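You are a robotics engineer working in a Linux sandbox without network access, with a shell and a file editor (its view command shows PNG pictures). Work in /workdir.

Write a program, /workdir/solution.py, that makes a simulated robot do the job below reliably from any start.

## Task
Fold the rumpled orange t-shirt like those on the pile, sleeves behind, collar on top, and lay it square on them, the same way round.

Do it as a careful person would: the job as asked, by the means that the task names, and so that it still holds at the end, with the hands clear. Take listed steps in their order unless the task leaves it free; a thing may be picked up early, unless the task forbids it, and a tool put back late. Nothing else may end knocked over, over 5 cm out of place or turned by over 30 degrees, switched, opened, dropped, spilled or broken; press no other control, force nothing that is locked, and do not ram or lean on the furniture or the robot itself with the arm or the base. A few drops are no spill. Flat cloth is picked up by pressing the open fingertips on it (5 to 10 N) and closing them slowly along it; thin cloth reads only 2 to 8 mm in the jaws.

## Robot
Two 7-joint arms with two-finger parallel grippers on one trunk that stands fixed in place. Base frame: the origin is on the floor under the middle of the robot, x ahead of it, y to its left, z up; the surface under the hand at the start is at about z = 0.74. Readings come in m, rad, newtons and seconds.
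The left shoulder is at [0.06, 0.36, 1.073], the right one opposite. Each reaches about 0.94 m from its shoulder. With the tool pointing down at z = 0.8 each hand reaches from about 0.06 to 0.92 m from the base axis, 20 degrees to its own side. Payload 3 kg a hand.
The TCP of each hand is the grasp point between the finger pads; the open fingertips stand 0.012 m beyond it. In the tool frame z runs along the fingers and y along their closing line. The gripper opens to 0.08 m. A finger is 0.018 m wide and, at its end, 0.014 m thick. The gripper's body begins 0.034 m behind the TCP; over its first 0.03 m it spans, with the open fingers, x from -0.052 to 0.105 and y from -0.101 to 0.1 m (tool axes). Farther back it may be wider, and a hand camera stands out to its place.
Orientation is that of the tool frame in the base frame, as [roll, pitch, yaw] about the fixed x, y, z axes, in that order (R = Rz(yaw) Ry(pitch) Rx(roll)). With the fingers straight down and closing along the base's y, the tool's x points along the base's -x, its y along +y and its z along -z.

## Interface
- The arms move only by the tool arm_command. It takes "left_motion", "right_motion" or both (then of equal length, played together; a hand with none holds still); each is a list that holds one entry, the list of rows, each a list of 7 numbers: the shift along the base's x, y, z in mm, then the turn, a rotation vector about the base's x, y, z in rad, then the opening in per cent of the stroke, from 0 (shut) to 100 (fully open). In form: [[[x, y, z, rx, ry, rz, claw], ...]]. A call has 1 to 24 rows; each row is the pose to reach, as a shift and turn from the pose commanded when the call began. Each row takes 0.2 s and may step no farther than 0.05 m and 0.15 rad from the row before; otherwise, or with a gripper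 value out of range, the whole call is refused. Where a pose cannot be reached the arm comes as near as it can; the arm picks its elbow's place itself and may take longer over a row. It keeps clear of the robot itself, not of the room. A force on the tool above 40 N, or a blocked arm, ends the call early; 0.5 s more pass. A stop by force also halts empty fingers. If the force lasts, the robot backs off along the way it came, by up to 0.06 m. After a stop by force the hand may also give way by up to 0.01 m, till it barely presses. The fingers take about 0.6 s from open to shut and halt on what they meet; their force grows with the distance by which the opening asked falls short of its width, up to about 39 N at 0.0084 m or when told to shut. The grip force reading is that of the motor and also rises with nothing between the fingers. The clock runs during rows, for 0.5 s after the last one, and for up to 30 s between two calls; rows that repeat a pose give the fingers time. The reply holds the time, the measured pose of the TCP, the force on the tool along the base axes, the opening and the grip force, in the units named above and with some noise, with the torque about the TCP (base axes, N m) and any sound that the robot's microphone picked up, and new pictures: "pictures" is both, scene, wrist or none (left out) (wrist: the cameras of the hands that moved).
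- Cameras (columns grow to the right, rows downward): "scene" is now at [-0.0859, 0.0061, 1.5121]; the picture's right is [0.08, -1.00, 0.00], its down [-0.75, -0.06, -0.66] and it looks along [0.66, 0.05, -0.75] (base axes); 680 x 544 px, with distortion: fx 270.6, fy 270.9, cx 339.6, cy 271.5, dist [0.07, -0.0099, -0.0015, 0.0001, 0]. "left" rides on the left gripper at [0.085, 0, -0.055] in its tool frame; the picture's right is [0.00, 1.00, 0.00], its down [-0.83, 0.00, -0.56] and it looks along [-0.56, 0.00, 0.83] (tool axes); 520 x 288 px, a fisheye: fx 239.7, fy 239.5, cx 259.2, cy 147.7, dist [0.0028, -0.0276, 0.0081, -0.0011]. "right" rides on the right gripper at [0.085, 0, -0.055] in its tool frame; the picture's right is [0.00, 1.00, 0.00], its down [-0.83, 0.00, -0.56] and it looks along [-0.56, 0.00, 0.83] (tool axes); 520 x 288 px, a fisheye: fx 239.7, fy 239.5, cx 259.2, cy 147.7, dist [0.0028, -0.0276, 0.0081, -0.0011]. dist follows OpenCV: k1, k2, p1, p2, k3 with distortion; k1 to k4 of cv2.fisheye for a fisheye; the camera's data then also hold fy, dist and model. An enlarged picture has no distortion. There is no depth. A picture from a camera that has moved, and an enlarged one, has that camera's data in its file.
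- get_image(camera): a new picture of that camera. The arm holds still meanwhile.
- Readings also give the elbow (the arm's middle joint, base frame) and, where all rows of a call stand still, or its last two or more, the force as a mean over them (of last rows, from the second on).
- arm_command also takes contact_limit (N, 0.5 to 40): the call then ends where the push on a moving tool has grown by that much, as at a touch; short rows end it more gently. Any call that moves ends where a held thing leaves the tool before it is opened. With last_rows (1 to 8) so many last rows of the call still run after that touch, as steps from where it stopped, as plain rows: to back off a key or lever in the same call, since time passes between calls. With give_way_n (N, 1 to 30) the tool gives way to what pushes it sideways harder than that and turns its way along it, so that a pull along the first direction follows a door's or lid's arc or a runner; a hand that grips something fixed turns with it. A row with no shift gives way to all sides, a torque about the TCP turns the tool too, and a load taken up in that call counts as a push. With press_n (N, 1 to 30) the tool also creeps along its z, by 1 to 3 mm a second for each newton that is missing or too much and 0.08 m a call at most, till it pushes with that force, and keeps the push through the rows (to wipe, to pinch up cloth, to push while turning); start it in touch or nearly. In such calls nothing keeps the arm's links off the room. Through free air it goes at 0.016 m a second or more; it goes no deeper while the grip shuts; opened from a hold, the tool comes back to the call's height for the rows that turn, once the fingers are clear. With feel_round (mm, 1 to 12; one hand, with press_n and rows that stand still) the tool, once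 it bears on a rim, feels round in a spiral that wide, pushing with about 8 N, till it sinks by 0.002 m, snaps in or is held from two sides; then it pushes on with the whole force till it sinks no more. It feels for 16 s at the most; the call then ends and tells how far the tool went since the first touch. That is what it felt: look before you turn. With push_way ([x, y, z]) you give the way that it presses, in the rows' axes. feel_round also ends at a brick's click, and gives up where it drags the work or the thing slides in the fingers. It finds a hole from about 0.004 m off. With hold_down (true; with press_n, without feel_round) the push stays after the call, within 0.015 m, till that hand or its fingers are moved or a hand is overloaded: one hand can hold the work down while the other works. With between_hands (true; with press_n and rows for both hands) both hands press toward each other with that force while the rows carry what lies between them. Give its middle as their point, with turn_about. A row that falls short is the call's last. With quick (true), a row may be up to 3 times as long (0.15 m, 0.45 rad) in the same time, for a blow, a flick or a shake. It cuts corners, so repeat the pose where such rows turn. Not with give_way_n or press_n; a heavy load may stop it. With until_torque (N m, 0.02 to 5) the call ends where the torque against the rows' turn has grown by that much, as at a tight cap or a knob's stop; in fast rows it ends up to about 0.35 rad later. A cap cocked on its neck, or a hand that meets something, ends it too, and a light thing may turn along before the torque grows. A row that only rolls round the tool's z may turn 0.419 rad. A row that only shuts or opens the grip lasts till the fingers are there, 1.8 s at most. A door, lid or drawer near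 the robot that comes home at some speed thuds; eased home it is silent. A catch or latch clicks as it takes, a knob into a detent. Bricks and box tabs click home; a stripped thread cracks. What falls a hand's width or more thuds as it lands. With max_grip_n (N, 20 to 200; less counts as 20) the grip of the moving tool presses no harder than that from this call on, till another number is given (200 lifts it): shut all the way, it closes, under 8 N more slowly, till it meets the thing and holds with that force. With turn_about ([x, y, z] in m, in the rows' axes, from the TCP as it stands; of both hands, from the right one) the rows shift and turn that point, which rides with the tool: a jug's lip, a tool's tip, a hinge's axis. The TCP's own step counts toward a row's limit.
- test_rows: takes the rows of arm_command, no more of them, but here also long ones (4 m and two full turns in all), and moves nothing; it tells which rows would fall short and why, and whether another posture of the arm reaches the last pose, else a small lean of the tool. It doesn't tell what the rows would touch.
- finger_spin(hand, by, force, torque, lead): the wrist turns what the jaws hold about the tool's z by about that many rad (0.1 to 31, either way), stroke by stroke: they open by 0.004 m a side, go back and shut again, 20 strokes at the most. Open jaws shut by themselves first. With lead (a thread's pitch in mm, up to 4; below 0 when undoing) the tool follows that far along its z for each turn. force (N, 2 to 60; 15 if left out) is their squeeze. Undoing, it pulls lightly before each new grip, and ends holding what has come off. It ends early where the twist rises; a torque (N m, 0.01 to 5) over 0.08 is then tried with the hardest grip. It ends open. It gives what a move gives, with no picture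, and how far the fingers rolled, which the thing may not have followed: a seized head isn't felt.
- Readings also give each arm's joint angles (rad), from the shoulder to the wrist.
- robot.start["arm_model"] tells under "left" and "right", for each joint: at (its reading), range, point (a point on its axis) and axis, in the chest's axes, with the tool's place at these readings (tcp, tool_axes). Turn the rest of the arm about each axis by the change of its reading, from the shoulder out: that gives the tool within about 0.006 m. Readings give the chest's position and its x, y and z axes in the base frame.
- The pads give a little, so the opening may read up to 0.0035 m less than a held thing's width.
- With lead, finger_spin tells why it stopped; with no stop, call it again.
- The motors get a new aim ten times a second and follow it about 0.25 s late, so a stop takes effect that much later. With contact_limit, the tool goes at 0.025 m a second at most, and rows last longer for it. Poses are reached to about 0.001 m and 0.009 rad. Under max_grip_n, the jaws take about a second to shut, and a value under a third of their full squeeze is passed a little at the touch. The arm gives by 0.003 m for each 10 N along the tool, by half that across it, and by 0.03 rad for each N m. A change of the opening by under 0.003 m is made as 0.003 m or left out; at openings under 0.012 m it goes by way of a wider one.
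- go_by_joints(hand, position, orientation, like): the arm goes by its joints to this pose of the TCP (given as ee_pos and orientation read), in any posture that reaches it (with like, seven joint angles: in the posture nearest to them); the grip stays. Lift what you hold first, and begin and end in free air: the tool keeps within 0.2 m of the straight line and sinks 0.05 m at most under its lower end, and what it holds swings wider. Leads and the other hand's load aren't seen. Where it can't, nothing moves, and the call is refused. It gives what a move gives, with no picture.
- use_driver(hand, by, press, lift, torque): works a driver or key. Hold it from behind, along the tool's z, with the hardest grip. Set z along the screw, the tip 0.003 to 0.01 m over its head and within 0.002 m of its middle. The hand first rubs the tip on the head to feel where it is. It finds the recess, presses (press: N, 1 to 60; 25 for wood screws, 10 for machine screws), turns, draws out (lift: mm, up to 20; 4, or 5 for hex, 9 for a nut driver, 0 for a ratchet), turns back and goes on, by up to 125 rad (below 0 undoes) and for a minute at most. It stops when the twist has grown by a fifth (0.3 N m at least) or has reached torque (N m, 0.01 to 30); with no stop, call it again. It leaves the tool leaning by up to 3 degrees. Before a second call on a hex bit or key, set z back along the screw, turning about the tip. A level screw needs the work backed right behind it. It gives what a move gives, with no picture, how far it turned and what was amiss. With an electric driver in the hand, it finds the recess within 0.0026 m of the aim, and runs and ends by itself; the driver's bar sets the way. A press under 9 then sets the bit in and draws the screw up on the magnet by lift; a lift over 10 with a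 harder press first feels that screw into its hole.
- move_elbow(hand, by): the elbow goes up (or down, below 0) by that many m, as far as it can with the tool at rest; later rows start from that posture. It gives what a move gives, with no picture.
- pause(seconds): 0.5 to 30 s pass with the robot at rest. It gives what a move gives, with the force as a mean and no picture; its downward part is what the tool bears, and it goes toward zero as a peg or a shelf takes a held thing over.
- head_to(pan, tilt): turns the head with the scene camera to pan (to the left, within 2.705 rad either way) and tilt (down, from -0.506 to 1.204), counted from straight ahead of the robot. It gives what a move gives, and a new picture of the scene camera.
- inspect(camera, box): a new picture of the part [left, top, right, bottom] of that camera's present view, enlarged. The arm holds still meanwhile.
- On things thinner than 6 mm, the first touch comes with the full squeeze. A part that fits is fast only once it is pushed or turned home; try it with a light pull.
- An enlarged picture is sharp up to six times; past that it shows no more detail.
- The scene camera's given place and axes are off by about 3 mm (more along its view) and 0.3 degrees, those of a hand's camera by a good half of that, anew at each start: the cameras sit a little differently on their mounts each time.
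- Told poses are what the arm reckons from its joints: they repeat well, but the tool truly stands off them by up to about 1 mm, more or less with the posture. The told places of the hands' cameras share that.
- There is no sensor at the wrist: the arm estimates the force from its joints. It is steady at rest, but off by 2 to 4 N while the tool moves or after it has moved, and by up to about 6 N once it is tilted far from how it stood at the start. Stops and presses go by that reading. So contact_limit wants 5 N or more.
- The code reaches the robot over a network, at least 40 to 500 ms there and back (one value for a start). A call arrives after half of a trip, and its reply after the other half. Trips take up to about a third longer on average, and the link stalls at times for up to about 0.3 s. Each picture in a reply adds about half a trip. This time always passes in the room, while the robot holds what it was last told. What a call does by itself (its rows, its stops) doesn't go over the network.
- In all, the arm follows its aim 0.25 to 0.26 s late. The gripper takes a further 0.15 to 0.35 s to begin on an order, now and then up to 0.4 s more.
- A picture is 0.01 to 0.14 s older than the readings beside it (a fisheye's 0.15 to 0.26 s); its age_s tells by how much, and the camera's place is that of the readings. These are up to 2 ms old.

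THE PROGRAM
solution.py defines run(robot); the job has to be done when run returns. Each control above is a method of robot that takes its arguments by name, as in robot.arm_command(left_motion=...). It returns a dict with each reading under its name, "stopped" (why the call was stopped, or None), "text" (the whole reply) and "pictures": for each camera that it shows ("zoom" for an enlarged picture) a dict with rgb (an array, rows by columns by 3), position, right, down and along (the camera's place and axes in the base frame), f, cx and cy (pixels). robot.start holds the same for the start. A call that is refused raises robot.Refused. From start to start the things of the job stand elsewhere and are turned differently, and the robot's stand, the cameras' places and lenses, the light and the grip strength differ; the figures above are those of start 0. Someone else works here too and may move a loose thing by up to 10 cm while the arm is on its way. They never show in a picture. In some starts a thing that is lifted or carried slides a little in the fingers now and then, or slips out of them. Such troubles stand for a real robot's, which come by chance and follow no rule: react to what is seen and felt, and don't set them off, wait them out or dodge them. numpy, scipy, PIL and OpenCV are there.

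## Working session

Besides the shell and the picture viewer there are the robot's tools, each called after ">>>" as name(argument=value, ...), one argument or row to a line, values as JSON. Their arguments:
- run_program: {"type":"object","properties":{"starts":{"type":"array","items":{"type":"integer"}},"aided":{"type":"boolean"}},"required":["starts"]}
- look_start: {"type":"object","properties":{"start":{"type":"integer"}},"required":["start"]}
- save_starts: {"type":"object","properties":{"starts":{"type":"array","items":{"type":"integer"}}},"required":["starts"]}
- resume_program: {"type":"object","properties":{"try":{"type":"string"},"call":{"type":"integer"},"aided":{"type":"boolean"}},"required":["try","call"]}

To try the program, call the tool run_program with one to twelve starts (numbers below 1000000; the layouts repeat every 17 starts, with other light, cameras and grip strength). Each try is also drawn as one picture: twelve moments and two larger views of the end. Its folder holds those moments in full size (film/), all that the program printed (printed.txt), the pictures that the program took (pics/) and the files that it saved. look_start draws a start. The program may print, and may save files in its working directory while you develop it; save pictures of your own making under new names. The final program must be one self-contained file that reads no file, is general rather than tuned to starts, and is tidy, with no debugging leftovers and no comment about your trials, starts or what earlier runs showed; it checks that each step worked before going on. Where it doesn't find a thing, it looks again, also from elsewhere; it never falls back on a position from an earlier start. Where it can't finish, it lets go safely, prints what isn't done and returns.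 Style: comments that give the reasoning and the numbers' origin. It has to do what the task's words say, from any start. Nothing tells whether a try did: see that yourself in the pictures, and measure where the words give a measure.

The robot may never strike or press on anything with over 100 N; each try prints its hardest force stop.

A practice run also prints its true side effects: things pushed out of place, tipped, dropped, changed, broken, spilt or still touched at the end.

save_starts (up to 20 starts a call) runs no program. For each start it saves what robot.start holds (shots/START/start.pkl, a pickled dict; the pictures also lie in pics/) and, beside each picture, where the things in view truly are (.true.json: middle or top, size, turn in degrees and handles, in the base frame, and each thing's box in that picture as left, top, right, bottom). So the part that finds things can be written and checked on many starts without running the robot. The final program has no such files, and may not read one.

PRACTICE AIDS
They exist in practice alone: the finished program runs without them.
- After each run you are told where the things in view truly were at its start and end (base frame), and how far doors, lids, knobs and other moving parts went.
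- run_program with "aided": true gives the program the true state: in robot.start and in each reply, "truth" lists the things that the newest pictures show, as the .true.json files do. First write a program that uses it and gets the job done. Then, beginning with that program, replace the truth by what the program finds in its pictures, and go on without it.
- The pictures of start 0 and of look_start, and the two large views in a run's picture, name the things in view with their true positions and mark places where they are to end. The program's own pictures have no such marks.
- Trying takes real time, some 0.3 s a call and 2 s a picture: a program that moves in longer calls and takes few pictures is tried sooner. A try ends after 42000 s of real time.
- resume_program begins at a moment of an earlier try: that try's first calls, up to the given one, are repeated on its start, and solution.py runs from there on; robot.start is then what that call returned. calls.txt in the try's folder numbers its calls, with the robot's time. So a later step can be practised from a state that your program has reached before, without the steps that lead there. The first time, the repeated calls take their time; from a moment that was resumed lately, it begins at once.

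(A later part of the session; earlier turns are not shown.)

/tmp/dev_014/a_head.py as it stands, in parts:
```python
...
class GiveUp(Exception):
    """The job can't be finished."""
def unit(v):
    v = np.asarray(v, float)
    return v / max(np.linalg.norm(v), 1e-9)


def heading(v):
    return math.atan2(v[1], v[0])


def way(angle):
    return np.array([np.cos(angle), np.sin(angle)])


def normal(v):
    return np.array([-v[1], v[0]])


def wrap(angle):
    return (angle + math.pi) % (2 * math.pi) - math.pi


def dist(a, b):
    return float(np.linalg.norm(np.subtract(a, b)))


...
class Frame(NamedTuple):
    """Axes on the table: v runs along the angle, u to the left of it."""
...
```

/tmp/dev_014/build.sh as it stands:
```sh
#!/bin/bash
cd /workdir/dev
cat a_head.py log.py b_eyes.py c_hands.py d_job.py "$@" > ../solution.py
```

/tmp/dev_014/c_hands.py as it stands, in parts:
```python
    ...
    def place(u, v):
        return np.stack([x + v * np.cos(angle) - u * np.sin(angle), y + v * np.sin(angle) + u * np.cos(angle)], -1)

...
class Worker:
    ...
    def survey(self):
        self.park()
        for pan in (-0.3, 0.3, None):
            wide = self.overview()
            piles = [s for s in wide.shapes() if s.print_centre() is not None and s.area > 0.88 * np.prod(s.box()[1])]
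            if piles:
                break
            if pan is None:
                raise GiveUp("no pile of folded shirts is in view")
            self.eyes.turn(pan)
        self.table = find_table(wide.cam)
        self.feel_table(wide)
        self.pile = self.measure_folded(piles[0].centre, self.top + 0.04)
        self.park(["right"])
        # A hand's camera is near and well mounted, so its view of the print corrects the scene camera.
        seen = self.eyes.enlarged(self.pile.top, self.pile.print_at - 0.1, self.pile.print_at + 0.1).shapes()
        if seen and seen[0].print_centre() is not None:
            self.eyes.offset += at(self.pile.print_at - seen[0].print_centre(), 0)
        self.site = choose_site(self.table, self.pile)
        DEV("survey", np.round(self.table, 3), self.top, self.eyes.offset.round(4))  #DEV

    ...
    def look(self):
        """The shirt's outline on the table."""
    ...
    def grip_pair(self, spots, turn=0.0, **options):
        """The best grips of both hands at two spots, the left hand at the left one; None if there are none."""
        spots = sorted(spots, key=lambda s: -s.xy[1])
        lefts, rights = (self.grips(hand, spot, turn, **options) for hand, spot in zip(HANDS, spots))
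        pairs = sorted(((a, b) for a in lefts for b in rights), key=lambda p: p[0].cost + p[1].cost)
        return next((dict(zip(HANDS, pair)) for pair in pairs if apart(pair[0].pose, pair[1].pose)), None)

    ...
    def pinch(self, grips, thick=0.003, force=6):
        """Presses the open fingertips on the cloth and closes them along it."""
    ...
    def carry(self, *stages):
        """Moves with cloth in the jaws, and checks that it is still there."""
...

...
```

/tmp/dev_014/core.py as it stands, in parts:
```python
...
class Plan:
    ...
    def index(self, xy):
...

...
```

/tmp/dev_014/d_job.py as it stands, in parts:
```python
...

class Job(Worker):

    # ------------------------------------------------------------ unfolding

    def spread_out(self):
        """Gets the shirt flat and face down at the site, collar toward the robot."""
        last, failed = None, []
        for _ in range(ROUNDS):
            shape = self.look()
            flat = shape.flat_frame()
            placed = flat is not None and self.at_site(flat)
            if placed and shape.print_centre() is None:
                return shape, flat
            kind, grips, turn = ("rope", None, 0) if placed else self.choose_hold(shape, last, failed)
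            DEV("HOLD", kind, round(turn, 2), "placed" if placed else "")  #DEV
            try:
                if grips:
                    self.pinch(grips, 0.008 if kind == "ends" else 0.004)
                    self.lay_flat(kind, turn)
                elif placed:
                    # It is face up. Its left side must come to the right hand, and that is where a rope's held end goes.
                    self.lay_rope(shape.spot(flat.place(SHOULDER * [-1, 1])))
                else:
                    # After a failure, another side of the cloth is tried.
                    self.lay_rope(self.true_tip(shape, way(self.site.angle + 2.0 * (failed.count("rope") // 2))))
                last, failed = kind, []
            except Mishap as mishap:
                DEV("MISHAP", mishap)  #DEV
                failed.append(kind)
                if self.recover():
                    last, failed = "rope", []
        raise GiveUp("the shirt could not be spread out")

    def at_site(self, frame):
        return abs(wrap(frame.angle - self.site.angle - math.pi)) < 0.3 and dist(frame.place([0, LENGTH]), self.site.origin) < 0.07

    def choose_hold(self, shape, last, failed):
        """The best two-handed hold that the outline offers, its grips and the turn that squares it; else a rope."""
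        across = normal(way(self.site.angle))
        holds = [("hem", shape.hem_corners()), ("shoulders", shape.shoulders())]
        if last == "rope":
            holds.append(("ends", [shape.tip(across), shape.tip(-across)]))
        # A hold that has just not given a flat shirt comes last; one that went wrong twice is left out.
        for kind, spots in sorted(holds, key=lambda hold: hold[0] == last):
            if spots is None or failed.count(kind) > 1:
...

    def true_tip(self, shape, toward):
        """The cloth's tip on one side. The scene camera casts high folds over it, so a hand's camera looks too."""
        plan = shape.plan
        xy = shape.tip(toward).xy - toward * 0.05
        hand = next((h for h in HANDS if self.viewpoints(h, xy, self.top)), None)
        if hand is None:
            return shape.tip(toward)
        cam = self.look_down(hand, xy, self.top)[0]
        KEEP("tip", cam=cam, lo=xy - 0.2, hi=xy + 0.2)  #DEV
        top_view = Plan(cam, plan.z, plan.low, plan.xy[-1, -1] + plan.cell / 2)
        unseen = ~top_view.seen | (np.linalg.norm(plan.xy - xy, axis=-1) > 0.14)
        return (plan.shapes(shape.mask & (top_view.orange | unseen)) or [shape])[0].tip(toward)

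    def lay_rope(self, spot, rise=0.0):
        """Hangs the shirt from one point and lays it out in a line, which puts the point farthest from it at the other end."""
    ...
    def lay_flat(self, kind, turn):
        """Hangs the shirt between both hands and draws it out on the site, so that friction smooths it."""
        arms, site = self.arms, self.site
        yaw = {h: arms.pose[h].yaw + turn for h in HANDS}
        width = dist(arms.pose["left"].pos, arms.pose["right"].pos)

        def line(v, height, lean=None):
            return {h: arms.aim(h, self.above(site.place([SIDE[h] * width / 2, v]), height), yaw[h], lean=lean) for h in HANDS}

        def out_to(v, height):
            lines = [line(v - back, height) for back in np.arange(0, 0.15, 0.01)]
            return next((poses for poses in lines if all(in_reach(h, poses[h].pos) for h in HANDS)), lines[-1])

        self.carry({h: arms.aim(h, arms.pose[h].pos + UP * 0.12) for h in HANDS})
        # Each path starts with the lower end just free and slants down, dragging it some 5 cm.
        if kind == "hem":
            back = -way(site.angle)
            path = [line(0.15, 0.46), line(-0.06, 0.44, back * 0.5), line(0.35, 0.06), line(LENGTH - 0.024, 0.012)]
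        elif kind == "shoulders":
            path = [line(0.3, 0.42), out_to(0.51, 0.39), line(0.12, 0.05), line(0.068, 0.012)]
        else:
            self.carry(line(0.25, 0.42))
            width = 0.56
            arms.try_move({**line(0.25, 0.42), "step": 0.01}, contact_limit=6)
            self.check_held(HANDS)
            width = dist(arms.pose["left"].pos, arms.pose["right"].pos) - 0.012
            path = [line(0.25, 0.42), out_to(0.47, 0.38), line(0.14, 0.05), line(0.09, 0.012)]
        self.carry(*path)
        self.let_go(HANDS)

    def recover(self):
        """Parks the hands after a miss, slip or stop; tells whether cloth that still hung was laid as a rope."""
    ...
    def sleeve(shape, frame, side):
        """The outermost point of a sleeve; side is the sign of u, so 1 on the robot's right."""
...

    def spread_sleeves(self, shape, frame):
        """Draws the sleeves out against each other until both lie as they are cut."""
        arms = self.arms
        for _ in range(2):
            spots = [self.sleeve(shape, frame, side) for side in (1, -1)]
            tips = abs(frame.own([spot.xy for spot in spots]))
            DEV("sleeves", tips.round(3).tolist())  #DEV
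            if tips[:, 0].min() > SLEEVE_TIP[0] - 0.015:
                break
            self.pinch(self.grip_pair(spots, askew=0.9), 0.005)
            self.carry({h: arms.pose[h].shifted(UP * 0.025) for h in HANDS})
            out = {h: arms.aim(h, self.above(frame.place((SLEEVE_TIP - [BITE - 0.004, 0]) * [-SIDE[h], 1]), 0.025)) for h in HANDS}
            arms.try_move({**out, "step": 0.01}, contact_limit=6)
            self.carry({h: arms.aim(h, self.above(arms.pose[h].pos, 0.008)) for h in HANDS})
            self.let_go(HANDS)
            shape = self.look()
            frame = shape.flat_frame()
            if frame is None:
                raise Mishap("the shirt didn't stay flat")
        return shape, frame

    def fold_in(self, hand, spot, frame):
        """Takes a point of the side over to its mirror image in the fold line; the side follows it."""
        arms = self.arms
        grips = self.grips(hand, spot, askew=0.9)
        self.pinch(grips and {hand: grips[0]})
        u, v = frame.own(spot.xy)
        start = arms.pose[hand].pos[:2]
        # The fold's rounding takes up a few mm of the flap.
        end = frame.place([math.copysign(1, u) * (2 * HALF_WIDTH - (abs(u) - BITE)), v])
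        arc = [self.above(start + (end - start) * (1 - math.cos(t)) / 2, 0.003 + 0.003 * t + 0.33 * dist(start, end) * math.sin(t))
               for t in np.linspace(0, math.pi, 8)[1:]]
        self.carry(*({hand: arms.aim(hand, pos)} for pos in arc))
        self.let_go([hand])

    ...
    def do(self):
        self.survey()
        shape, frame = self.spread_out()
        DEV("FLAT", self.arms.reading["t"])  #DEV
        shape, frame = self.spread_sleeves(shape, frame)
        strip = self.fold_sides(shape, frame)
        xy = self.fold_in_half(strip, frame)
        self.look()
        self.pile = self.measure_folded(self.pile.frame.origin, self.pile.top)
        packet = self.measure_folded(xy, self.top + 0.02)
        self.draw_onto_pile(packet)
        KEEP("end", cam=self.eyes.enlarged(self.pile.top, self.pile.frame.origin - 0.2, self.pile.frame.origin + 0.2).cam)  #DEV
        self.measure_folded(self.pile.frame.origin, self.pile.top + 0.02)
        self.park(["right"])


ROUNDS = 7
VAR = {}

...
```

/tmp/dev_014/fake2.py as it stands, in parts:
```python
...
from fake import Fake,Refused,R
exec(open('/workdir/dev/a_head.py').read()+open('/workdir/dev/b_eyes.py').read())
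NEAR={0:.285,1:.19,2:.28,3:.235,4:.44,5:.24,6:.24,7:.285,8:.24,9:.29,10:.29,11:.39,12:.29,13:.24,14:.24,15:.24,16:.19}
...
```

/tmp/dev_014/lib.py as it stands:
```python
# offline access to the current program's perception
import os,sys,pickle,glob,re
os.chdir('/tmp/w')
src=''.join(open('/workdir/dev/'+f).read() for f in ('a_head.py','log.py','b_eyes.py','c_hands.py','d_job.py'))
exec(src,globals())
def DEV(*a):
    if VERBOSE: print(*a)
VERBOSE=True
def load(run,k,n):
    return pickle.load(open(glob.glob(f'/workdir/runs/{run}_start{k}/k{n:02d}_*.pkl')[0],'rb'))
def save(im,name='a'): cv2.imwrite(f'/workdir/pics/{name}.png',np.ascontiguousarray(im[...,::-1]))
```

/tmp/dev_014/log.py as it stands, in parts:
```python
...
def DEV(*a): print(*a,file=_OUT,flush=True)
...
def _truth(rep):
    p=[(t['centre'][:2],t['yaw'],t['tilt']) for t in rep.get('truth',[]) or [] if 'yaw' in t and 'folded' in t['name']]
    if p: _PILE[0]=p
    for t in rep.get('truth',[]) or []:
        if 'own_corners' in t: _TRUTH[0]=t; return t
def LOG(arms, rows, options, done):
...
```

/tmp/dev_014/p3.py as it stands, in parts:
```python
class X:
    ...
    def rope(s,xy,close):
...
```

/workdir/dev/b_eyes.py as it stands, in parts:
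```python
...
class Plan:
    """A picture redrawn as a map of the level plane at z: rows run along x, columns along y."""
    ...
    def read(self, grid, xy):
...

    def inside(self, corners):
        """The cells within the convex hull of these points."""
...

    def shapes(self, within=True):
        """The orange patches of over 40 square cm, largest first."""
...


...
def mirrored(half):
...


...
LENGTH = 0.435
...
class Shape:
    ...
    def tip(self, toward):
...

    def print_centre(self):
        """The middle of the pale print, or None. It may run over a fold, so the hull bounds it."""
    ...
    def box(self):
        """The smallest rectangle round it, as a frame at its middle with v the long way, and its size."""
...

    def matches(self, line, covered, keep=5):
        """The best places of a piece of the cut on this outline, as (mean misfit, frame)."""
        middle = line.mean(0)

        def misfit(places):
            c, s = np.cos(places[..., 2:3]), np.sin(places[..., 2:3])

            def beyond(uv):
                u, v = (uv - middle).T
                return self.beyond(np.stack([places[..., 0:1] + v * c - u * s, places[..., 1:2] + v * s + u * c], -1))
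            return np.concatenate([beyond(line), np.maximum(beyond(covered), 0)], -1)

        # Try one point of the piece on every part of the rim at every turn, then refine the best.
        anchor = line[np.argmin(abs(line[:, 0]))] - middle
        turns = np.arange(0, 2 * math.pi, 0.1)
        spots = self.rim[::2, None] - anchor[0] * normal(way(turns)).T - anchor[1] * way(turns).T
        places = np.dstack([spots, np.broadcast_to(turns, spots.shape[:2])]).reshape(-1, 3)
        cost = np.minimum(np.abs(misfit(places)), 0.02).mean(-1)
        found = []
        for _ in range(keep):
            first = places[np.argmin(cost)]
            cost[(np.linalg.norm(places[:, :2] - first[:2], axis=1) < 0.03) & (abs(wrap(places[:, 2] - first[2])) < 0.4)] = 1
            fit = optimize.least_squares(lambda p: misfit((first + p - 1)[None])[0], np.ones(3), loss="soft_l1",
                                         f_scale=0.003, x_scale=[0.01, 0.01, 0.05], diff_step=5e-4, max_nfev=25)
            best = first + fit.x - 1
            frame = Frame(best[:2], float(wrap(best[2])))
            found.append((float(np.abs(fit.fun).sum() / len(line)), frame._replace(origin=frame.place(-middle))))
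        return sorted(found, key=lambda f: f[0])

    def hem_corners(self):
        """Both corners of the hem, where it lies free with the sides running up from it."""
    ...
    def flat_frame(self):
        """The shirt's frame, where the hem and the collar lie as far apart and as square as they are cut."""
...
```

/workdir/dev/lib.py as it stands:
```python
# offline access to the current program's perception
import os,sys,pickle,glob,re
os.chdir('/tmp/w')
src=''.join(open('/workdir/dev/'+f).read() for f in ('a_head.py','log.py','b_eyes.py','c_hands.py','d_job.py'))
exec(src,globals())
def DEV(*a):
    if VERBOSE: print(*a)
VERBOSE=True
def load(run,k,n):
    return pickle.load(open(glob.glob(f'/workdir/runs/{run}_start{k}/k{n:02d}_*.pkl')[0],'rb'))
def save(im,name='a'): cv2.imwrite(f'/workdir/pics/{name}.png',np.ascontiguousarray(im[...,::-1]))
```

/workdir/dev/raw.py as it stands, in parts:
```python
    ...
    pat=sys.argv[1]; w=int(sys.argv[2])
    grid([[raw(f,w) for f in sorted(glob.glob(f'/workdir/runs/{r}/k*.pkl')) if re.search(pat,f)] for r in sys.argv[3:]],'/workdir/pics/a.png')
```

```bash
cd /workdir; python3 - <<'E'
p='/workdir/dev/d_job.py'; s=open(p).read()
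a=s.index('    def spread_out(self):'); b=s.index('    def true_tip(self')
s=s[:a]+'''    def spread_out(self):
        """Gets the shirt flat and face down at the site, collar toward the robot."""
        done, failed = [], []
        while True:
            shape = self.look()
            flat = shape.flat_frame()
            face_up = flat is not None and shape.print_centre() is not None
            if flat is not None and not face_up and self.at_site(flat):
                return shape, flat
            self.rounds -= 1
            if self.rounds < 0:
                raise GiveUp("the shirt could not be spread out")
            turned_over = face_up and self.at_site(flat)
            kind, grips, turn = ("rope", None, 0) if turned_over else self.choose_hold(shape, done, failed)
            DEV("HOLD", kind, round(turn, 2), "face up" if turned_over else "")  #DEV
            try:
                if grips:
                    self.pinch(grips, 0.004 if kind == "hem" else 0.008)
                    self.lay_flat(kind, turn)
                elif turned_over:
                    # The wearer's left side must come to the right hand, and that is where a rope's held end goes.
                    self.lay_rope(self.sleeve(shape, flat, -1))
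                else:
                    # After a failure, another side of the cloth is tried.
                    self.lay_rope(self.true_tip(shape, way(2.0 * (failed.count("rope") // 2))))
                done, failed = done + [kind], []
            except Mishap as mishap:
                DEV("MISHAP", mishap)  #DEV
                failed.append(kind)
                if self.recover():
                    done, failed = done + ["rope"], []

    def at_site(self, frame):
        return abs(wrap(frame.angle - self.site.angle - math.pi)) < 0.3 and dist(frame.place([0, LENGTH]), self.site.origin) < 0.07

    def choose_hold(self, shape, done, failed):
        """The best two-handed hold that the outline offers, its grips and the turn that squares it; else a rope."""
        across = normal(way(self.site.angle))
        ends = [shape.tip(across), shape.tip(-across)]
        holds = [("hem", shape.hem_corners() if done[-3:] != ["hem"] * 3 else None)]
        if done[-1:] == ["rope"]:
            holds.append(("ends", ends))
        elif done[-1:] == ["ends"] or done[-2:] == ["ends", "sleeves"]:
            # The ends were a sleeve and the opposite hem corner. The other sleeve hung lowest and now lies
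            # farthest out; of the two ends, its fellow is the one farther from it.
            far = shape.tip(way(self.site.angle))
            holds.append(("sleeves", [far, max(ends, key=lambda end: dist(end.xy, far.xy))]))
        for kind, spots in holds:
            if spots is None or failed.count(kind) > 1:
                continue
            line = unit(spots[0].xy - spots[1].xy)
            turn = wrap(heading(across) - heading(line if line[1] > 0 else -line))
            # With one hand behind the other, the arms would meet.
            grips = self.grip_pair(spots, turn) if abs(line[1]) > 0.3 else None
            if grips:
                return kind, grips, turn
        return "rope", None, 0

'''+s[b:]
a=s.index('        elif kind == "shoulders":'); b=s.index('        else:\n            self.carry(line(0.25, 0.42))')
s=s[:a]+s[b:]
a=s.index('    def spread_sleeves('); b=s.index('    def fold_in(self')
s=s[:a]+s[b:]
s=s.replace("        shape, frame = self.spread_sleeves(shape, frame)\n","")
s=s.replace("class Job(Worker):\n","class Job(Worker):\n    rounds = 9\n")
s=s.replace("ROUNDS = 7\n","")
open(p,'w').write(s)
p='/workdir/dev/c_hands.py'; s=open(p).read()
s=s.replace("piles = [s for s in wide.shapes() if s.print_centre() is not None and s.area > 0.88 * np.prod(s.box()[1])]",
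"piles = [s for s in wide.shapes() if s.print_centre() is not None and s.fill() > 0.88]")
open(p,'w').write(s)
p='/workdir/dev/b_eyes.py'; s=open(p).read()
s=s.replace('''    def matches(self, line''','''    def fill(self):
        """The share of that rectangle which its hull covers."""
        return self.plan.inside(self.rim).sum() * self.plan.cell**2 / np.prod(self.box()[1])

    def matches(self, line''')
open(p,'w').write(s)
E
dev/build.sh; cat dev/fake2.py | head -70; python3 dev/fake2.py 0 4 6
```

```text
"""Kinematic stand-in with a drawn shirt that goes through the stages."""
import sys,pickle,json,runpy,os
sys.path.insert(0,'/workdir/dev')
from fake import Fake,Refused,R
exec(open('/workdir/dev/a_head.py').read()+open('/workdir/dev/b_eyes.py').read())
NEAR={0:.285,1:.19,2:.28,3:.235,4:.44,5:.24,6:.24,7:.285,8:.24,9:.29,10:.29,11:.39,12:.29,13:.24,14:.24,15:.24,16:.19}
FULL=mirrored([(0,0),HEM_CORNER,(0.161,0.25),(0.2,0.249),SLEEVE_TIP,(0.144,0.392),SHOULDER,(0.08,0.414),NECK_BASE,(0.049,0.433),(0.034,0.425),(0.018,0.421),(0,0.42)])
RECT=lambda w,l:mirrored([(w/2,l/2),(w/2,-l/2)])
DISC=lambda r:way(np.arange(0,6.28,0.3)).T*r
class F2(Fake):
    def __init__(s,k):
        super().__init__(k); s.table=find_table(s.start['pictures']['scene']); T=s.start['truth']
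        p=[t for t in T if 'yaw' in t][0]; s.pile=Frame(np.array(p['centre'][:2]),math.radians(p['yaw']+90))
        c=np.array([t for t in T if 'neck' in t][0]['centre'][:2]); s.cloth=[(c+DISC(0.1),0.743,None)]; s.stage='heap'; s.shut={h:False for h in HANDS}; s.minfar=9
    def draw(s,cam):
        im=np.full(cam['rgb'].shape,60,np.uint8); t=s.table
        def poly(p,z,col):
            p=sampled(np.vstack([p,p[:1]]),0.004); cv2.fillPoly(im,[np.round(project(cam,np.c_[p,np.full(len(p),z)])*16).astype(np.int32)],col,cv2.LINE_AA,4)
        if cam.get('model')=='fisheye': im[:]=(170,160,140)
        else: poly(np.array([[t.near,t.right],[t.far,t.right],[t.far,t.left],[t.near,t.left]]),0.74,(170,160,140))
        O=(160,72,35)
        for z in(0.742,0.76,0.782): poly(s.pile.place(RECT(0.189,0.229)),z,O)
        poly(s.pile.place(DISC(0.044)+[0,-0.059]),0.782,(220,210,200))
        for p,z,pr in s.cloth:
            poly(p,z,O)
            if pr is not None: poly(pr+DISC(0.044),z,(220,210,200))
        return {**cam,'rgb':im}
    def cam(s,name):
        c=dict(s.start['pictures'][name])
        if name!='scene':
            r=R.from_euler('xyz',s.r[name+'_orientation'])
            c.update(position=s.r[name+'_ee_pos']+r.apply([0.085,0,-0.055]),right=r.apply([0,1,0]),down=r.apply(unit([-0.83,0,-0.56])),along=r.apply(unit([-0.56,0,0.83])))
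        return c
    def get_image(s,camera): return {'pictures':{camera:s.draw(s.cam(camera))},'stopped':None}
    def head_to(s,pan,tilt): return {**s.r,'pictures':{'scene':s.draw(s.cam('scene'))}}
    def inspect(s,camera,box):
        assert box[2]>box[0] and box[3]>box[1]
        c=s.cam(camera); k=min(680/(box[2]-box[0]+8),545/(box[3]-box[1]+8)); c.pop('dist'); c.pop('model')
        c.update(f=c['f']*k,fy=c['f']*k,cx=(c['cx']-box[0]+4)*k,cy=(c['cy']-box[1]+4)*k)
        return {'pictures':{'zoom':s.draw(c)},'stopped':None}
    def go_by_joints(s,**k): return s.r
    def arm_command(s,**kw):
        before={h:np.array(s.r[h+'_ee_pos'][:2]) for h in HANDS}
        r=super().arm_command(**kw); rel=[]
        for h in HANDS:
            if h+'_motion' in kw:
                now=kw[h+'_motion'][0][-1][6]<1
                if s.shut[h] and not now: rel.append(h)
                s.shut[h]=now
        L,Rr=before['left'],before['right']; mid=(L+Rr)/2; a=heading(L-Rr)-math.pi/2
        if s.stage=='side2' and all(s.shut.values()) and r['left_ee_pos'][2]>0.9:
            s.cloth=[(Frame(mid,a).place(RECT(0.18,0.24)+[0,0.12]),0.748,None)]
        if not rel:
            s.came=np.array(r['left_ee_pos'][:2])-L; return r
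        nxt={'heap':'rope','rope':'diag','diag':'nohem','nohem':'droop','droop':'flat','flat':'side1','side1':'side2','side2':'packet','packet':'placed','placed':'placed'}[s.stage]; s.stage=nxt; print('  stage',nxt,r['t'])
        P=FULL.copy(); z=0.743; pr=None
        if nxt=='rope': P=Frame(before[rel[0]],heading(s.came)).place(DISC(1)*[0.07,0.25]-[0,0.23])
        if nxt=='diag': P[:,1]=np.maximum(P[:,1],0.2); P=Frame(mid,a+0.5).place(P-[0.06,0.2])
        if nxt=='nohem': P[:,1]=np.minimum(P[:,1],0.37); P=Frame(mid,a+math.pi).place(P-[0,0.367])
        if nxt=='droop': s.fr=Frame(mid+way(a)*0.024,a+math.pi); P[:,0]=np.clip(P[:,0],-0.21,0.21); P=s.fr.place(P)
        if nxt=='flat': P=s.fr.place(P)
        if nxt=='side1': P[:,0]=np.maximum(P[:,0],-0.092); P=s.fr.place(P)
        if nxt=='side2': P[:,0]=np.clip(P[:,0],-0.092,0.092); P=s.fr.place(P)
        if nxt=='packet': f=Frame(mid-way(a)*0.07,a); P=f.place(RECT(0.18,0.23)); z=0.76; pr=f.place([0,-0.055])
        if nxt=='placed': f=s.pile; P=f.place(RECT(0.19,0.22)); z=0.8; pr=f.place([0,-0.055])
        s.cloth=[(P,z,pr)]; return r
if __name__=='__main__':
    os.makedirs('/tmp/fk',exist_ok=True); os.chdir('/tmp/fk')
    for k in [int(a) for a in sys.argv[1:] if a.isdigit()]:
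        print('=====',k); runpy.run_path('/workdir/solution.py')['run'](F2(k)); os.system(f'cp full.txt full{k}.txt')
===== 0
  stage rope 38.9
  stage diag 59.1
  stage nohem 80.7
  stage droop 101.0
  stage flat 114.7
  stage side1 128.4
  stage side2 143.3
  stage packet 160.5
  stage placed 185.1
===== 4
  stage rope 42.3
  stage diag 62.3
  stage nohem 83.9
  stage droop 109.1
  stage flat 125.1
  stage side1 139.2
  stage side2 153.7
  stage packet 170.7
  stage placed 197.6
===== 6
  stage rope 38.5
  stage diag 60.5
  stage nohem 83.3
  stage droop 103.8
  stage flat 116.3
  stage side1 130.2
  stage side2 146.5
  stage packet 165.1
  stage placed 189.6
```

>>> run_program(
  starts=[0,1,2,3,7],
  aided=true,
)

```text
start 0: the program ran to its end; ended at 197 s after 100 calls; force stops 0; side effects: none; picture: runs/015_start0/film.png
truly, at the start (base frame, m): orange t-shirt middle [0.578, -0.022, 0.768], its own corners (two of the hem, then the upper outer ends) [[0.558, -0.084, 0.742], [0.646, -0.058, 0.742], [0.674, -0.029, 0.741], [0.494, -0.064, 0.741]], the middle of its top edge [0.601, 0.077, 0.742], 20% lying open; folded orange t-shirt middle [0.529, -0.428, 0.771], turned -58.0 degrees; folded orange t-shirt middle [0.525, -0.43, 0.75], turned -61.0 degrees
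truly, at the end (base frame, m): orange t-shirt middle [0.513, -0.454, 0.795], its own corners (two of the hem, then the upper outer ends) [[0.471, -0.317, 0.751], [0.585, -0.477, 0.786], [0.522, -0.493, 0.789], [0.433, -0.394, 0.804]], the middle of its top edge [0.602, -0.399, 0.79], 28% lying open; folded orange t-shirt middle [0.529, -0.428, 0.771], turned -58.0 degrees; folded orange t-shirt middle [0.525, -0.43, 0.75], turned -61.0 degrees

start 1: the program ran to its end; ended at 186 s after 94 calls; force stops 0; side effects: none; picture: runs/015_start1/film.png
truly, at the start (base frame, m): orange t-shirt middle [0.414, 0.098, 0.768], its own corners (two of the hem, then the upper outer ends) [[0.387, 0.038, 0.742], [0.478, 0.054, 0.742], [0.509, 0.081, 0.741], [0.326, 0.065, 0.741]], the middle of its top edge [0.447, 0.194, 0.742], 21% lying open; folded orange t-shirt middle [0.411, -0.374, 0.771], turned -57.0 degrees; folded orange t-shirt middle [0.406, -0.375, 0.75], turned -59.0 degrees
truly, at the end (base frame, m): orange t-shirt middle [0.314, -0.282, 0.77], its own corners (two of the hem, then the upper outer ends) [[0.279, -0.115, 0.744], [0.437, -0.197, 0.757], [0.314, -0.388, 0.823], [0.224, -0.228, 0.763]], the middle of its top edge [0.397, -0.301, 0.784], 33% lying open; folded orange t-shirt middle [0.411, -0.374, 0.771], turned -57.0 degrees; folded orange t-shirt middle [0.406, -0.375, 0.75], turned -59.0 degrees
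Not done: a hand fell short of its place

start 2: the program ran to its end; ended at 209 s after 111 calls; force stops 0; side effects: none; picture: runs/015_start2/film.png
truly, at the start (base frame, m): orange t-shirt middle [0.529, -0.112, 0.768], its own corners (two of the hem, then the upper outer ends) [[0.507, -0.173, 0.742], [0.596, -0.151, 0.742], [0.625, -0.123, 0.741], [0.444, -0.15, 0.741]], the middle of its top edge [0.557, -0.014, 0.742], 20% lying open; folded orange t-shirt middle [0.582, -0.482, 0.771], turned -120.0 degrees; folded orange t-shirt middle [0.58, -0.473, 0.75], turned -123.0 degrees
truly, at the end (base frame, m): orange t-shirt middle [0.585, -0.482, 0.797], its own corners (two of the hem, then the upper outer ends) [[0.709, -0.473, 0.788], [0.616, -0.608, 0.791], [0.523, -0.529, 0.807], [0.615, -0.397, 0.793]], the middle of its top edge [0.645, -0.546, 0.8], 27% lying open; folded orange t-shirt middle [0.582, -0.482, 0.771], turned -120.0 degrees; folded orange t-shirt middle [0.58, -0.473, 0.75], turned -123.0 degrees

start 3: the program ran to its end; ended at 161 s after 78 calls; force stops 0; side effects: none; picture: runs/015_start3/film.png
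truly, at the start (base frame, m): orange t-shirt middle [0.481, 0.085, 0.768], its own corners (two of the hem, then the upper outer ends) [[0.483, 0.02, 0.742], [0.558, 0.074, 0.742], [0.574, 0.111, 0.741], [0.416, 0.018, 0.741]], the middle of its top edge [0.47, 0.186, 0.742], 20% lying open; folded orange t-shirt middle [0.452, -0.391, 0.771], turned -104.0 degrees; folded orange t-shirt middle [0.45, -0.39, 0.75], turned -106.0 degrees
truly, at the end (base frame, m): orange t-shirt middle [0.441, 0.029, 0.754], its own corners (two of the hem, then the upper outer ends) [[0.606, 0.171, 0.746], [0.645, -0.055, 0.749], [0.413, 0.07, 0.772], [0.351, 0.063, 0.741]], the middle of its top edge [0.325, -0.029, 0.778], 48% lying open; folded orange t-shirt middle [0.452, -0.391, 0.771], turned -104.0 degrees; folded orange t-shirt middle [0.45, -0.39, 0.75], turned -106.0 degrees
Not done: the cloth isn't in the jaws

start 7: the program ran to its end; ended at 273 s after 128 calls; force stops 0; side effects: none; picture: runs/015_start7/film.png
truly, at the start (base frame, m): orange t-shirt middle [0.58, 0.14, 0.768], its own corners (two of the hem, then the upper outer ends) [[0.579, 0.075, 0.742], [0.656, 0.124, 0.742], [0.675, 0.16, 0.741], [0.512, 0.077, 0.741]], the middle of its top edge [0.576, 0.242, 0.742], 21% lying open; folded orange t-shirt middle [0.615, -0.278, 0.771], turned -123.0 degrees; folded orange t-shirt middle [0.614, -0.27, 0.75], turned -126.0 degrees
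truly, at the end (base frame, m): orange t-shirt middle [0.619, -0.297, 0.796], its own corners (two of the hem, then the upper outer ends) [[0.741, -0.319, 0.78], [0.638, -0.377, 0.791], [0.604, -0.326, 0.796], [0.634, -0.216, 0.791]], the middle of its top edge [0.688, -0.359, 0.79], 27% lying open; folded orange t-shirt middle [0.615, -0.278, 0.771], turned -123.0 degrees; folded orange t-shirt middle [0.614, -0.27, 0.75], turned -126.0 degrees
```

```bash
cd /workdir; for k in 0 1 2 3 7; do echo == $k; grep "HOLD\|MISHAP\|  flat\|^side\|^half\|^folded\|FLAT\|NOT DONE\|thickness" runs/015_start$k/full.txt | cut -c1-200; done; cat > dev/sheet.py <<'E'
import sys,glob,pickle,re; sys.path.insert(0,'/workdir/dev')
from lib import *
def top(f,res=0.002,size=0.64,dots=True):
    d=pickle.load(open(f,'rb')); z=0.743
    if 'lo' in d: c=(np.array(d['lo'])+d['hi'])/2
    else: c=np.array(d['pile'][0][0]); z=0.79
    if 'folded' in f and d.get('truth'): z=0.76 if d['truth']['centre'][2]<0.775 else 0.795
    p=Plan(d['cam'],z,c-size/2,c+size/2-1e-6,res); im=p.rgb.copy()
    t=d.get('truth')
    if t and dots:
        for n,q in enumerate(t['own_corners']+[t['neck']]):
            i,j=(q[:2]-p.low)/res; cv2.circle(im,(int(j),int(i)),2,[(0,0,255),(0,0,255),(0,255,0),(0,255,0),(255,0,255)][n],-1)
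    if z>0.77 and d.get('pile'):
        xy,yaw,_=d['pile'][0]; q=Frame(np.array(xy),math.radians(yaw+90)).place(mirrored([(1,1),(1,-1)])*[.189/2,.229/2])
        cv2.polylines(im,[((q-p.low)/res)[:,::-1].astype(np.int32)],True,(0,255,255),1)
    im=im[::-1,::-1].copy()
    cv2.putText(im,re.search(r'start(\d+)',f).group(1)+' '+f.split('/')[-1][:-4],(3,14),0,0.5,(255,255,0),1)
    return im
def grid(rows,out='/workdir/pics/a.png'):
    n=max(map(len,rows)); z=np.zeros_like([r for r in rows if r][0][0])
    cv2.imwrite(out,np.vstack([np.hstack(r+[z]*(n-len(r))) for r in rows])[...,::-1])
def after(run,k,mark):
    s=open(f'/workdir/runs/{run}_start{k}/full.txt').read()
    return max([int(n) for n in re.findall(r'keep (\d+)',s[:s.index(mark)])]) if mark in s else 99
if __name__=='__main__':
    # sheet.py RUN regex[@MARK] res[,size] starts...
    run=sys.argv[1]; pat,_,mark=sys.argv[2].partition('@'); a=[float(v) for v in sys.argv[3].split(',')]; rows=[]
    for k in sys.argv[4:]:
        n0=after(run,k,mark) if mark else 0
        rows.append([top(f,*a) for f in sorted(glob.glob(f'/workdir/runs/{run}_start{k}/k*.pkl')) if re.search(pat,f) and int(f.split('/')[-1][1:3])>=n0])
    grid(rows)
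E
python3 dev/sheet.py 015 'look|hem|end|folded@FLAT' 0.0022,0.52 0 1 2 3 7
```

```text
== 0
folded [ 0.525 -0.428] 32.4 [0.177 0.213] top 0.776 print [ 0.002 -0.055] fill 0.936 [([0.529, -0.428], -58.0, 0), ([0.525, -0.43], -61.0, 0)]
HOLD rope 0 
   thickness {'left': np.float64(7.4)} {'left': np.float64(0.07)}
HOLD ends -0.07 
   thickness {'left': np.float64(4.9), 'right': np.float64(3.0)} {'left': np.float64(0.07), 'right': np.float64(0.06)}
[595s t=64.2] 7 rows {'contact_limit': 6} NOT DONE | l [0.5871, 0.2418, 1.173] err=38 yaw=0.05 lean=0.00 F=[0.7, -2.3, -0.6] gap=0.0029 g=39.1 q=[-0.0, -0.1, 0.2, 1.9, 0.0, 1.3, 0.3] | r [0.5863, -0.2
   flat 1.1 2.8 [0.163 0.323 0.111]
   flat 1.1 3.1 [0.069 0.328 0.005]
   flat 1.1 3.2 [-0.06  -0.012 -3.133]
   flat 1.1 3.3 [ 0.055 -0.012 -3.128]
   flat 1.1 3.5 [-0.165  0.338  0.018]
HOLD hem -0.01 
   thickness {'left': np.float64(2.6), 'right': np.float64(2.9)} {'left': np.float64(0.01), 'right': np.float64(0.02)}
   flat 1.3 0.9 [-0.005  0.445 -0.004]
FLAT 94.4
   thickness {'left': np.float64(4.1)} {'left': np.float64(0.07)}
side left [np.float64(0.128), np.float64(0.118), np.float64(0.089), np.float64(0.09), np.float64(0.092)]
   thickness {'left': np.float64(2.5)} {'left': np.float64(0.07)}
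   thickness {'right': np.float64(4.7)} {'right': np.float64(0.07)}
side right [np.float64(0.124), np.float64(0.114), np.float64(0.095), np.float64(0.088), np.float64(0.084)]
   thickness {'left': np.float64(4.2), 'right': np.float64(4.7)} {'left': np.float64(0.09), 'right': np.float64(0.08)}
half [0.003 0.031] hem 0.001 0.277 fold 0.071
folded [ 0.525 -0.428] 31.9 [0.178 0.215] top 0.774 print [ 0.001 -0.056] fill 0.936 [([0.529, -0.428], -58.0, 0), ([0.525, -0.43], -61.0, 0)]
folded [0.508 0.01 ] -0.0 [0.226 0.198] top 0.767 print [-0.009 -0.055] fill 0.763 [([0.529, -0.428], -58.0, 0), ([0.525, -0.43], -61.0, 0)]
   thickness {'right': np.float64(6.2)} {'right': np.float64(0.01)}
folded [ 0.527 -0.434] 48.2 [0.213 0.211] top 0.811 print [-0.012 -0.066] fill 0.705 [([0.529, -0.428], -58.0, 0), ([0.525, -0.43], -61.0, 0)]
== 1
folded [ 0.409 -0.376] 33.5 [0.178 0.214] top 0.772 print [ 0.002 -0.055] fill 0.935 [([0.411, -0.374], -57.0, 0), ([0.406, -0.375], -59.0, 0)]
HOLD rope 0 
   thickness {'left': np.float64(8.8)} {'left': np.float64(0.08)}
HOLD ends -0.16 
   thickness {'left': np.float64(2.3), 'right': np.float64(5.0)} {'left': np.float64(0.07), 'right': np.float64(0.12)}
[590s t=60.9] 7 rows {'contact_limit': 6} NOT DONE | l [0.6003, 0.3026, 1.1721] err=31 yaw=0.00 lean=0.00 F=[-1.1, -3.8, 0.6] gap=0.0047 g=5.7 q=[-0.1, -0.1, 0.2, 1.9, 0.0, 1.3, 0.1] | r [0.5501, -0.1
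   flat 1.0 2.6 [0.157 0.316 0.094]
   flat 1.0 3.1 [-0.081 -0.012 -3.103]
   flat 1.0 3.4 [0.065 0.321 0.038]
   flat 1.0 3.4 [-0.013 -0.013 -3.133]
   flat 1.0 3.6 [-0.155  0.332 -0.004]
HOLD hem -0.04 
   thickness {'left': np.float64(2.0), 'right': np.float64(2.3)} {'left': np.float64(0.02), 'right': np.float64(0.0)}
   flat 1.9 1.4 [-0.001  0.44   0.026]
FLAT 91.9
   thickness {'left': np.float64(2.7)} {'left': np.float64(0.06)}
side left [np.float64(0.118), np.float64(0.096), np.float64(0.092), np.float64(0.09), np.float64(0.093)]
   thickness {'right': np.float64(2.4)} {'right': np.float64(0.08)}
side right [np.float64(0.109), np.float64(0.103), np.float64(0.091), np.float64(0.091), np.float64(0.089)]
   thickness {'left': np.float64(4.4), 'right': np.float64(3.9)} {'left': np.float64(0.1), 'right': np.float64(0.08)}
half [-0.     0.037] hem -0.0 0.278 fold 0.071
folded [ 0.409 -0.376] 33.4 [0.178 0.214] top 0.772 print [ 0.001 -0.055] fill 0.937 [([0.411, -0.374], -57.0, 0), ([0.406, -0.375], -59.0, 0)]
folded [0.496 0.061] -6.7 [0.214 0.201] top 0.765 print [-0.006 -0.06 ] fill 0.75 [([0.411, -0.374], -57.0, 0), ([0.406, -0.375], -59.0, 0)]
   thickness {'right': np.float64(8.7)} {'right': np.float64(0.01)}
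[1768s t=166.0] 24 rows  NOT DONE | r [0.3249, -0.3828, 0.8802] err=64 yaw=0.09 lean=0.55 F=[-1.1, -1.2, 1.1] gap=0.0058 g=2.2 q=[1.4, -0.7, -1.8, 2.6, 2.9, -0.6, -3.1]
NOT DONE a hand fell short of its place
[1842s t=170.7] 24 rows  NOT DONE | r [0.3248, -0.3823, 0.8826] err=109 yaw=4.33 lean=0.00 F=[0.2, -1.0, 1.7] gap=0.0277 g=0.1 q=[1.4, -0.7, -1.7, 2.6, 2.9, -0.6, -3.1]
== 2
folded [ 0.581 -0.478] -30.4 [0.177 0.211] top 0.775 print [ 0.002 -0.056] fill 0.755 [([0.582, -0.482], -120.0, 0), ([0.58, -0.473], -123.0, 0)]
HOLD rope 0 
   thickness {'left': np.float64(10.2)} {'left': np.float64(0.07)}
HOLD ends -0.16 
   thickness {'left': np.float64(3.9), 'right': np.float64(4.0)} {'left': np.float64(0.09), 'right': np.float64(0.07)}
[530s t=64.1] 6 rows {'contact_limit': 6} NOT DONE | l [0.5888, 0.2595, 1.1722] err=21 yaw=0.22 lean=0.00 F=[0.8, 0.1, -0.3] gap=0.0029 g=20.8 q=[-0.2, -0.1, 0.3, 1.9, 0.0, 1.3, 0.4] | r [0.5882, -0.2
HOLD sleeves 0.62 
   thickness {'left': np.float64(2.3), 'right': np.float64(3.0)} {'left': np.float64(0.02), 'right': np.float64(0.02)}
[776s t=86.2] 7 rows {'contact_limit': 6} NOT DONE | l [0.5887, 0.2457, 1.1734] err=34 yaw=-0.47 lean=0.00 F=[0.3, -3.8, 1.0] gap=0.0025 g=20.7 q=[-0.0, -0.1, 0.2, 1.9, 0.0, 1.3, -0.3] | r [0.5885, -0
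   flat 3.1 2.6 [ 0.079 -0.011  3.094]
   flat 3.1 2.8 [-0.134  0.304 -0.071]
   flat 3.1 3.0 [-0.007 -0.012 -3.125]
   flat 3.1 3.1 [-0.163  0.075 -1.483]
   flat 3.1 3.2 [-0.087 -0.012  3.139]
HOLD hem -0.13 
   thickness {'left': np.float64(2.2), 'right': np.float64(2.9)} {'left': np.float64(0.03), 'right': np.float64(0.03)}
   flat 3.1 0.7 [-0.004  0.437 -0.024]
FLAT 115.3
   thickness {'left': np.float64(3.0)} {'left': np.float64(0.07)}
side left [np.float64(0.155), np.float64(0.128), np.float64(0.095), np.float64(0.089), np.float64(0.096)]
   thickness {'left': np.float64(2.4)} {'left': np.float64(0.07)}
   thickness {'right': np.float64(4.3)} {'right': np.float64(0.07)}
side right [np.float64(0.129), np.float64(0.108), np.float64(0.083), np.float64(0.085), np.float64(0.084)]
   thickness {'left': np.float64(4.7), 'right': np.float64(4.5)} {'left': np.float64(0.09), 'right': np.float64(0.09)}
half [0.005 0.04 ] hem -0.017 0.278 fold 0.071
folded [ 0.581 -0.479] -29.9 [0.176 0.212] top 0.774 print [ 0.002 -0.056] fill 0.755 [([0.582, -0.482], -120.0, 0), ([0.58, -0.473], -123.0, 0)]
folded [ 0.507 -0.017] 0.6 [0.208 0.2  ] top 0.764 print [ 0.008 -0.059] fill 0.775 [([0.582, -0.482], -120.0, 0), ([0.58, -0.473], -123.0, 0)]
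   thickness {'right': np.float64(9.1)} {'right': np.float64(0.12)}
folded [ 0.589 -0.477] -31.5 [0.212 0.2  ] top 0.807 print [-0.017 -0.058] fill 0.754 [([0.582, -0.482], -120.0, 0), ([0.58, -0.473], -123.0, 0)]
== 3
folded [ 0.449 -0.394] -12.9 [0.176 0.214] top 0.771 print [ 0.001 -0.056] fill 0.94 [([0.452, -0.391], -104.0, 0), ([0.45, -0.39], -106.0, 0)]
HOLD rope 0 
   thickness {'left': np.float64(10.6)} {'left': np.float64(0.08)}
MISHAP the cloth isn't in the jaws
HOLD rope 0 
   thickness {'left': np.float64(11.8)} {'left': np.float64(0.08)}
HOLD ends -0.15 
   thickness {'left': np.float64(3.2), 'right': np.float64(5.5)} {'left': np.float64(0.06), 'right': np.float64(0.09)}
[677s t=73.6] 9 rows {'contact_limit': 6} NOT DONE | l [0.5942, 0.3007, 1.172] err=49 yaw=-0.12 lean=0.00 F=[-1.0, -5.2, -0.3] gap=0.0035 g=23.7 q=[-0.4, -0.1, 0.5, 1.9, 0.1, 1.3, -0.0] | r [0.5942, -
   flat 1.2 2.7 [-0.147  0.336  0.21 ]
   flat 1.2 2.9 [-0.076  0.32   0.223]
   flat 1.2 3.5 [ 0.088 -0.011  3.082]
   flat 1.2 3.5 [0.171 0.105 1.537]
   flat 1.2 3.6 [-0.167  0.135 -1.514]
HOLD hem 0.21 
   thickness {'left': np.float64(2.6), 'right': np.float64(1.8)} {'left': np.float64(0.01), 'right': np.float64(0.02)}
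   flat 1.9 0.8 [-0.025  0.439 -0.028]
FLAT 102.9
   thickness {'left': np.float64(3.0)} {'left': np.float64(0.07)}
side left [np.float64(0.123), np.float64(0.101), np.float64(0.087), np.float64(0.089), np.float64(0.094)]
   thickness {'right': np.float64(3.1)} {'right': np.float64(0.07)}
side right [np.float64(0.113), np.float64(0.109), np.float64(0.104), np.float64(0.1), np.float64(0.097)]
   thickness {'left': np.float64(4.0), 'right': np.float64(3.8)} {'left': np.float64(0.09), 'right': np.float64(0.08)}
NOT DONE the cloth isn't in the jaws
== 7
folded [ 0.612 -0.28 ] -33.0 [0.179 0.214] top 0.774 print [ 0.002 -0.056] fill 0.938 [([0.615, -0.278], -123.0, 0), ([0.614, -0.27], -126.0, 0)]
HOLD rope 0 
   thickness {'left': np.float64(8.6)} {'left': np.float64(0.09)}
MISHAP the cloth isn't in the jaws
HOLD rope 0 
   thickness {'left': np.float64(8.2)} {'left': np.float64(0.06)}
HOLD ends -0.2 
   thickness {'left': np.float64(2.2), 'right': np.float64(5.3)} {'left': np.float64(0.09), 'right': np.float64(0.09)}
[804s t=84.5] 8 rows {'contact_limit': 6} NOT DONE | l [0.6084, 0.3073, 1.171] err=16 yaw=0.23 lean=0.00 F=[-0.7, -4.5, -1.2] gap=0.0021 g=31.2 q=[-0.5, -0.0, 0.6, 1.9, 0.0, 1.3, 0.3] | r [0.5554, -0.
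HOLD sleeves 0.63 
   thickness {'left': np.float64(2.5), 'right': np.float64(4.7)} {'left': np.float64(0.02), 'right': np.float64(0.07)}
[1103s t=111.0] 8 rows {'contact_limit': 6} NOT DONE | l [0.6056, 0.2795, 1.1719] err=44 yaw=-0.88 lean=0.00 F=[0.0, -6.1, -1.7] gap=0.0025 g=31.0 q=[-0.4, -0.0, 0.6, 1.9, 0.0, 1.3, -0.7] | r [0.5581,
   flat 2.8 2.4 [0.171 0.311 0.106]
   flat 2.8 3.0 [0.068 0.318 0.02 ]
   flat 2.8 3.2 [-0.021 -0.011  3.11 ]
   flat 2.8 3.2 [-0.035  0.321  0.022]
   flat 2.8 3.5 [0.167 0.072 1.653]
HOLD hem 0.08 
   thickness {'left': np.float64(2.4), 'right': np.float64(2.7)} {'left': np.float64(0.03), 'right': np.float64(0.01)}
   flat 2.8 1.5 [ 0.002  0.437 -0.025]
FLAT 145.5
   thickness {'left': np.float64(4.6)} {'left': np.float64(0.06)}
side left [np.float64(0.136), np.float64(0.099), np.float64(0.086), np.float64(0.083), np.float64(0.084)]
   thickness {'left': np.float64(3.4)} {'left': np.float64(0.06)}
   thickness {'right': np.float64(5.3)} {'right': np.float64(0.08)}
side right [np.float64(0.137), np.float64(0.133), np.float64(0.096), np.float64(0.096), np.float64(0.097)]
   thickness {'right': np.float64(2.5)} {'right': np.float64(0.08)}
   thickness {'left': np.float64(4.5), 'right': np.float64(5.3)} {'left': np.float64(0.09), 'right': np.float64(0.08)}
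half [-0.007  0.04 ] hem -0.008 0.276 fold 0.069
folded [ 0.612 -0.28 ] -33.1 [0.18  0.215] top 0.772 print [ 0.001 -0.056] fill 0.937 [([0.615, -0.278], -123.0, 0), ([0.614, -0.27], -126.0, 0)]
folded [0.501 0.024] 1.5 [0.195 0.211] top 0.768 print [ 0.011 -0.058] fill 0.773 [([0.615, -0.278], -123.0, 0), ([0.614, -0.27], -126.0, 0)]
   thickness {'right': np.float64(7.6)} {'right': np.float64(0.13)}
folded [ 0.615 -0.301] -33.7 [0.212 0.224] top 0.798 print [ 0.008 -0.057] fill 0.859 [([0.615, -0.278], -123.0, 0), ([0.614, -0.27], -126.0, 0)]
```

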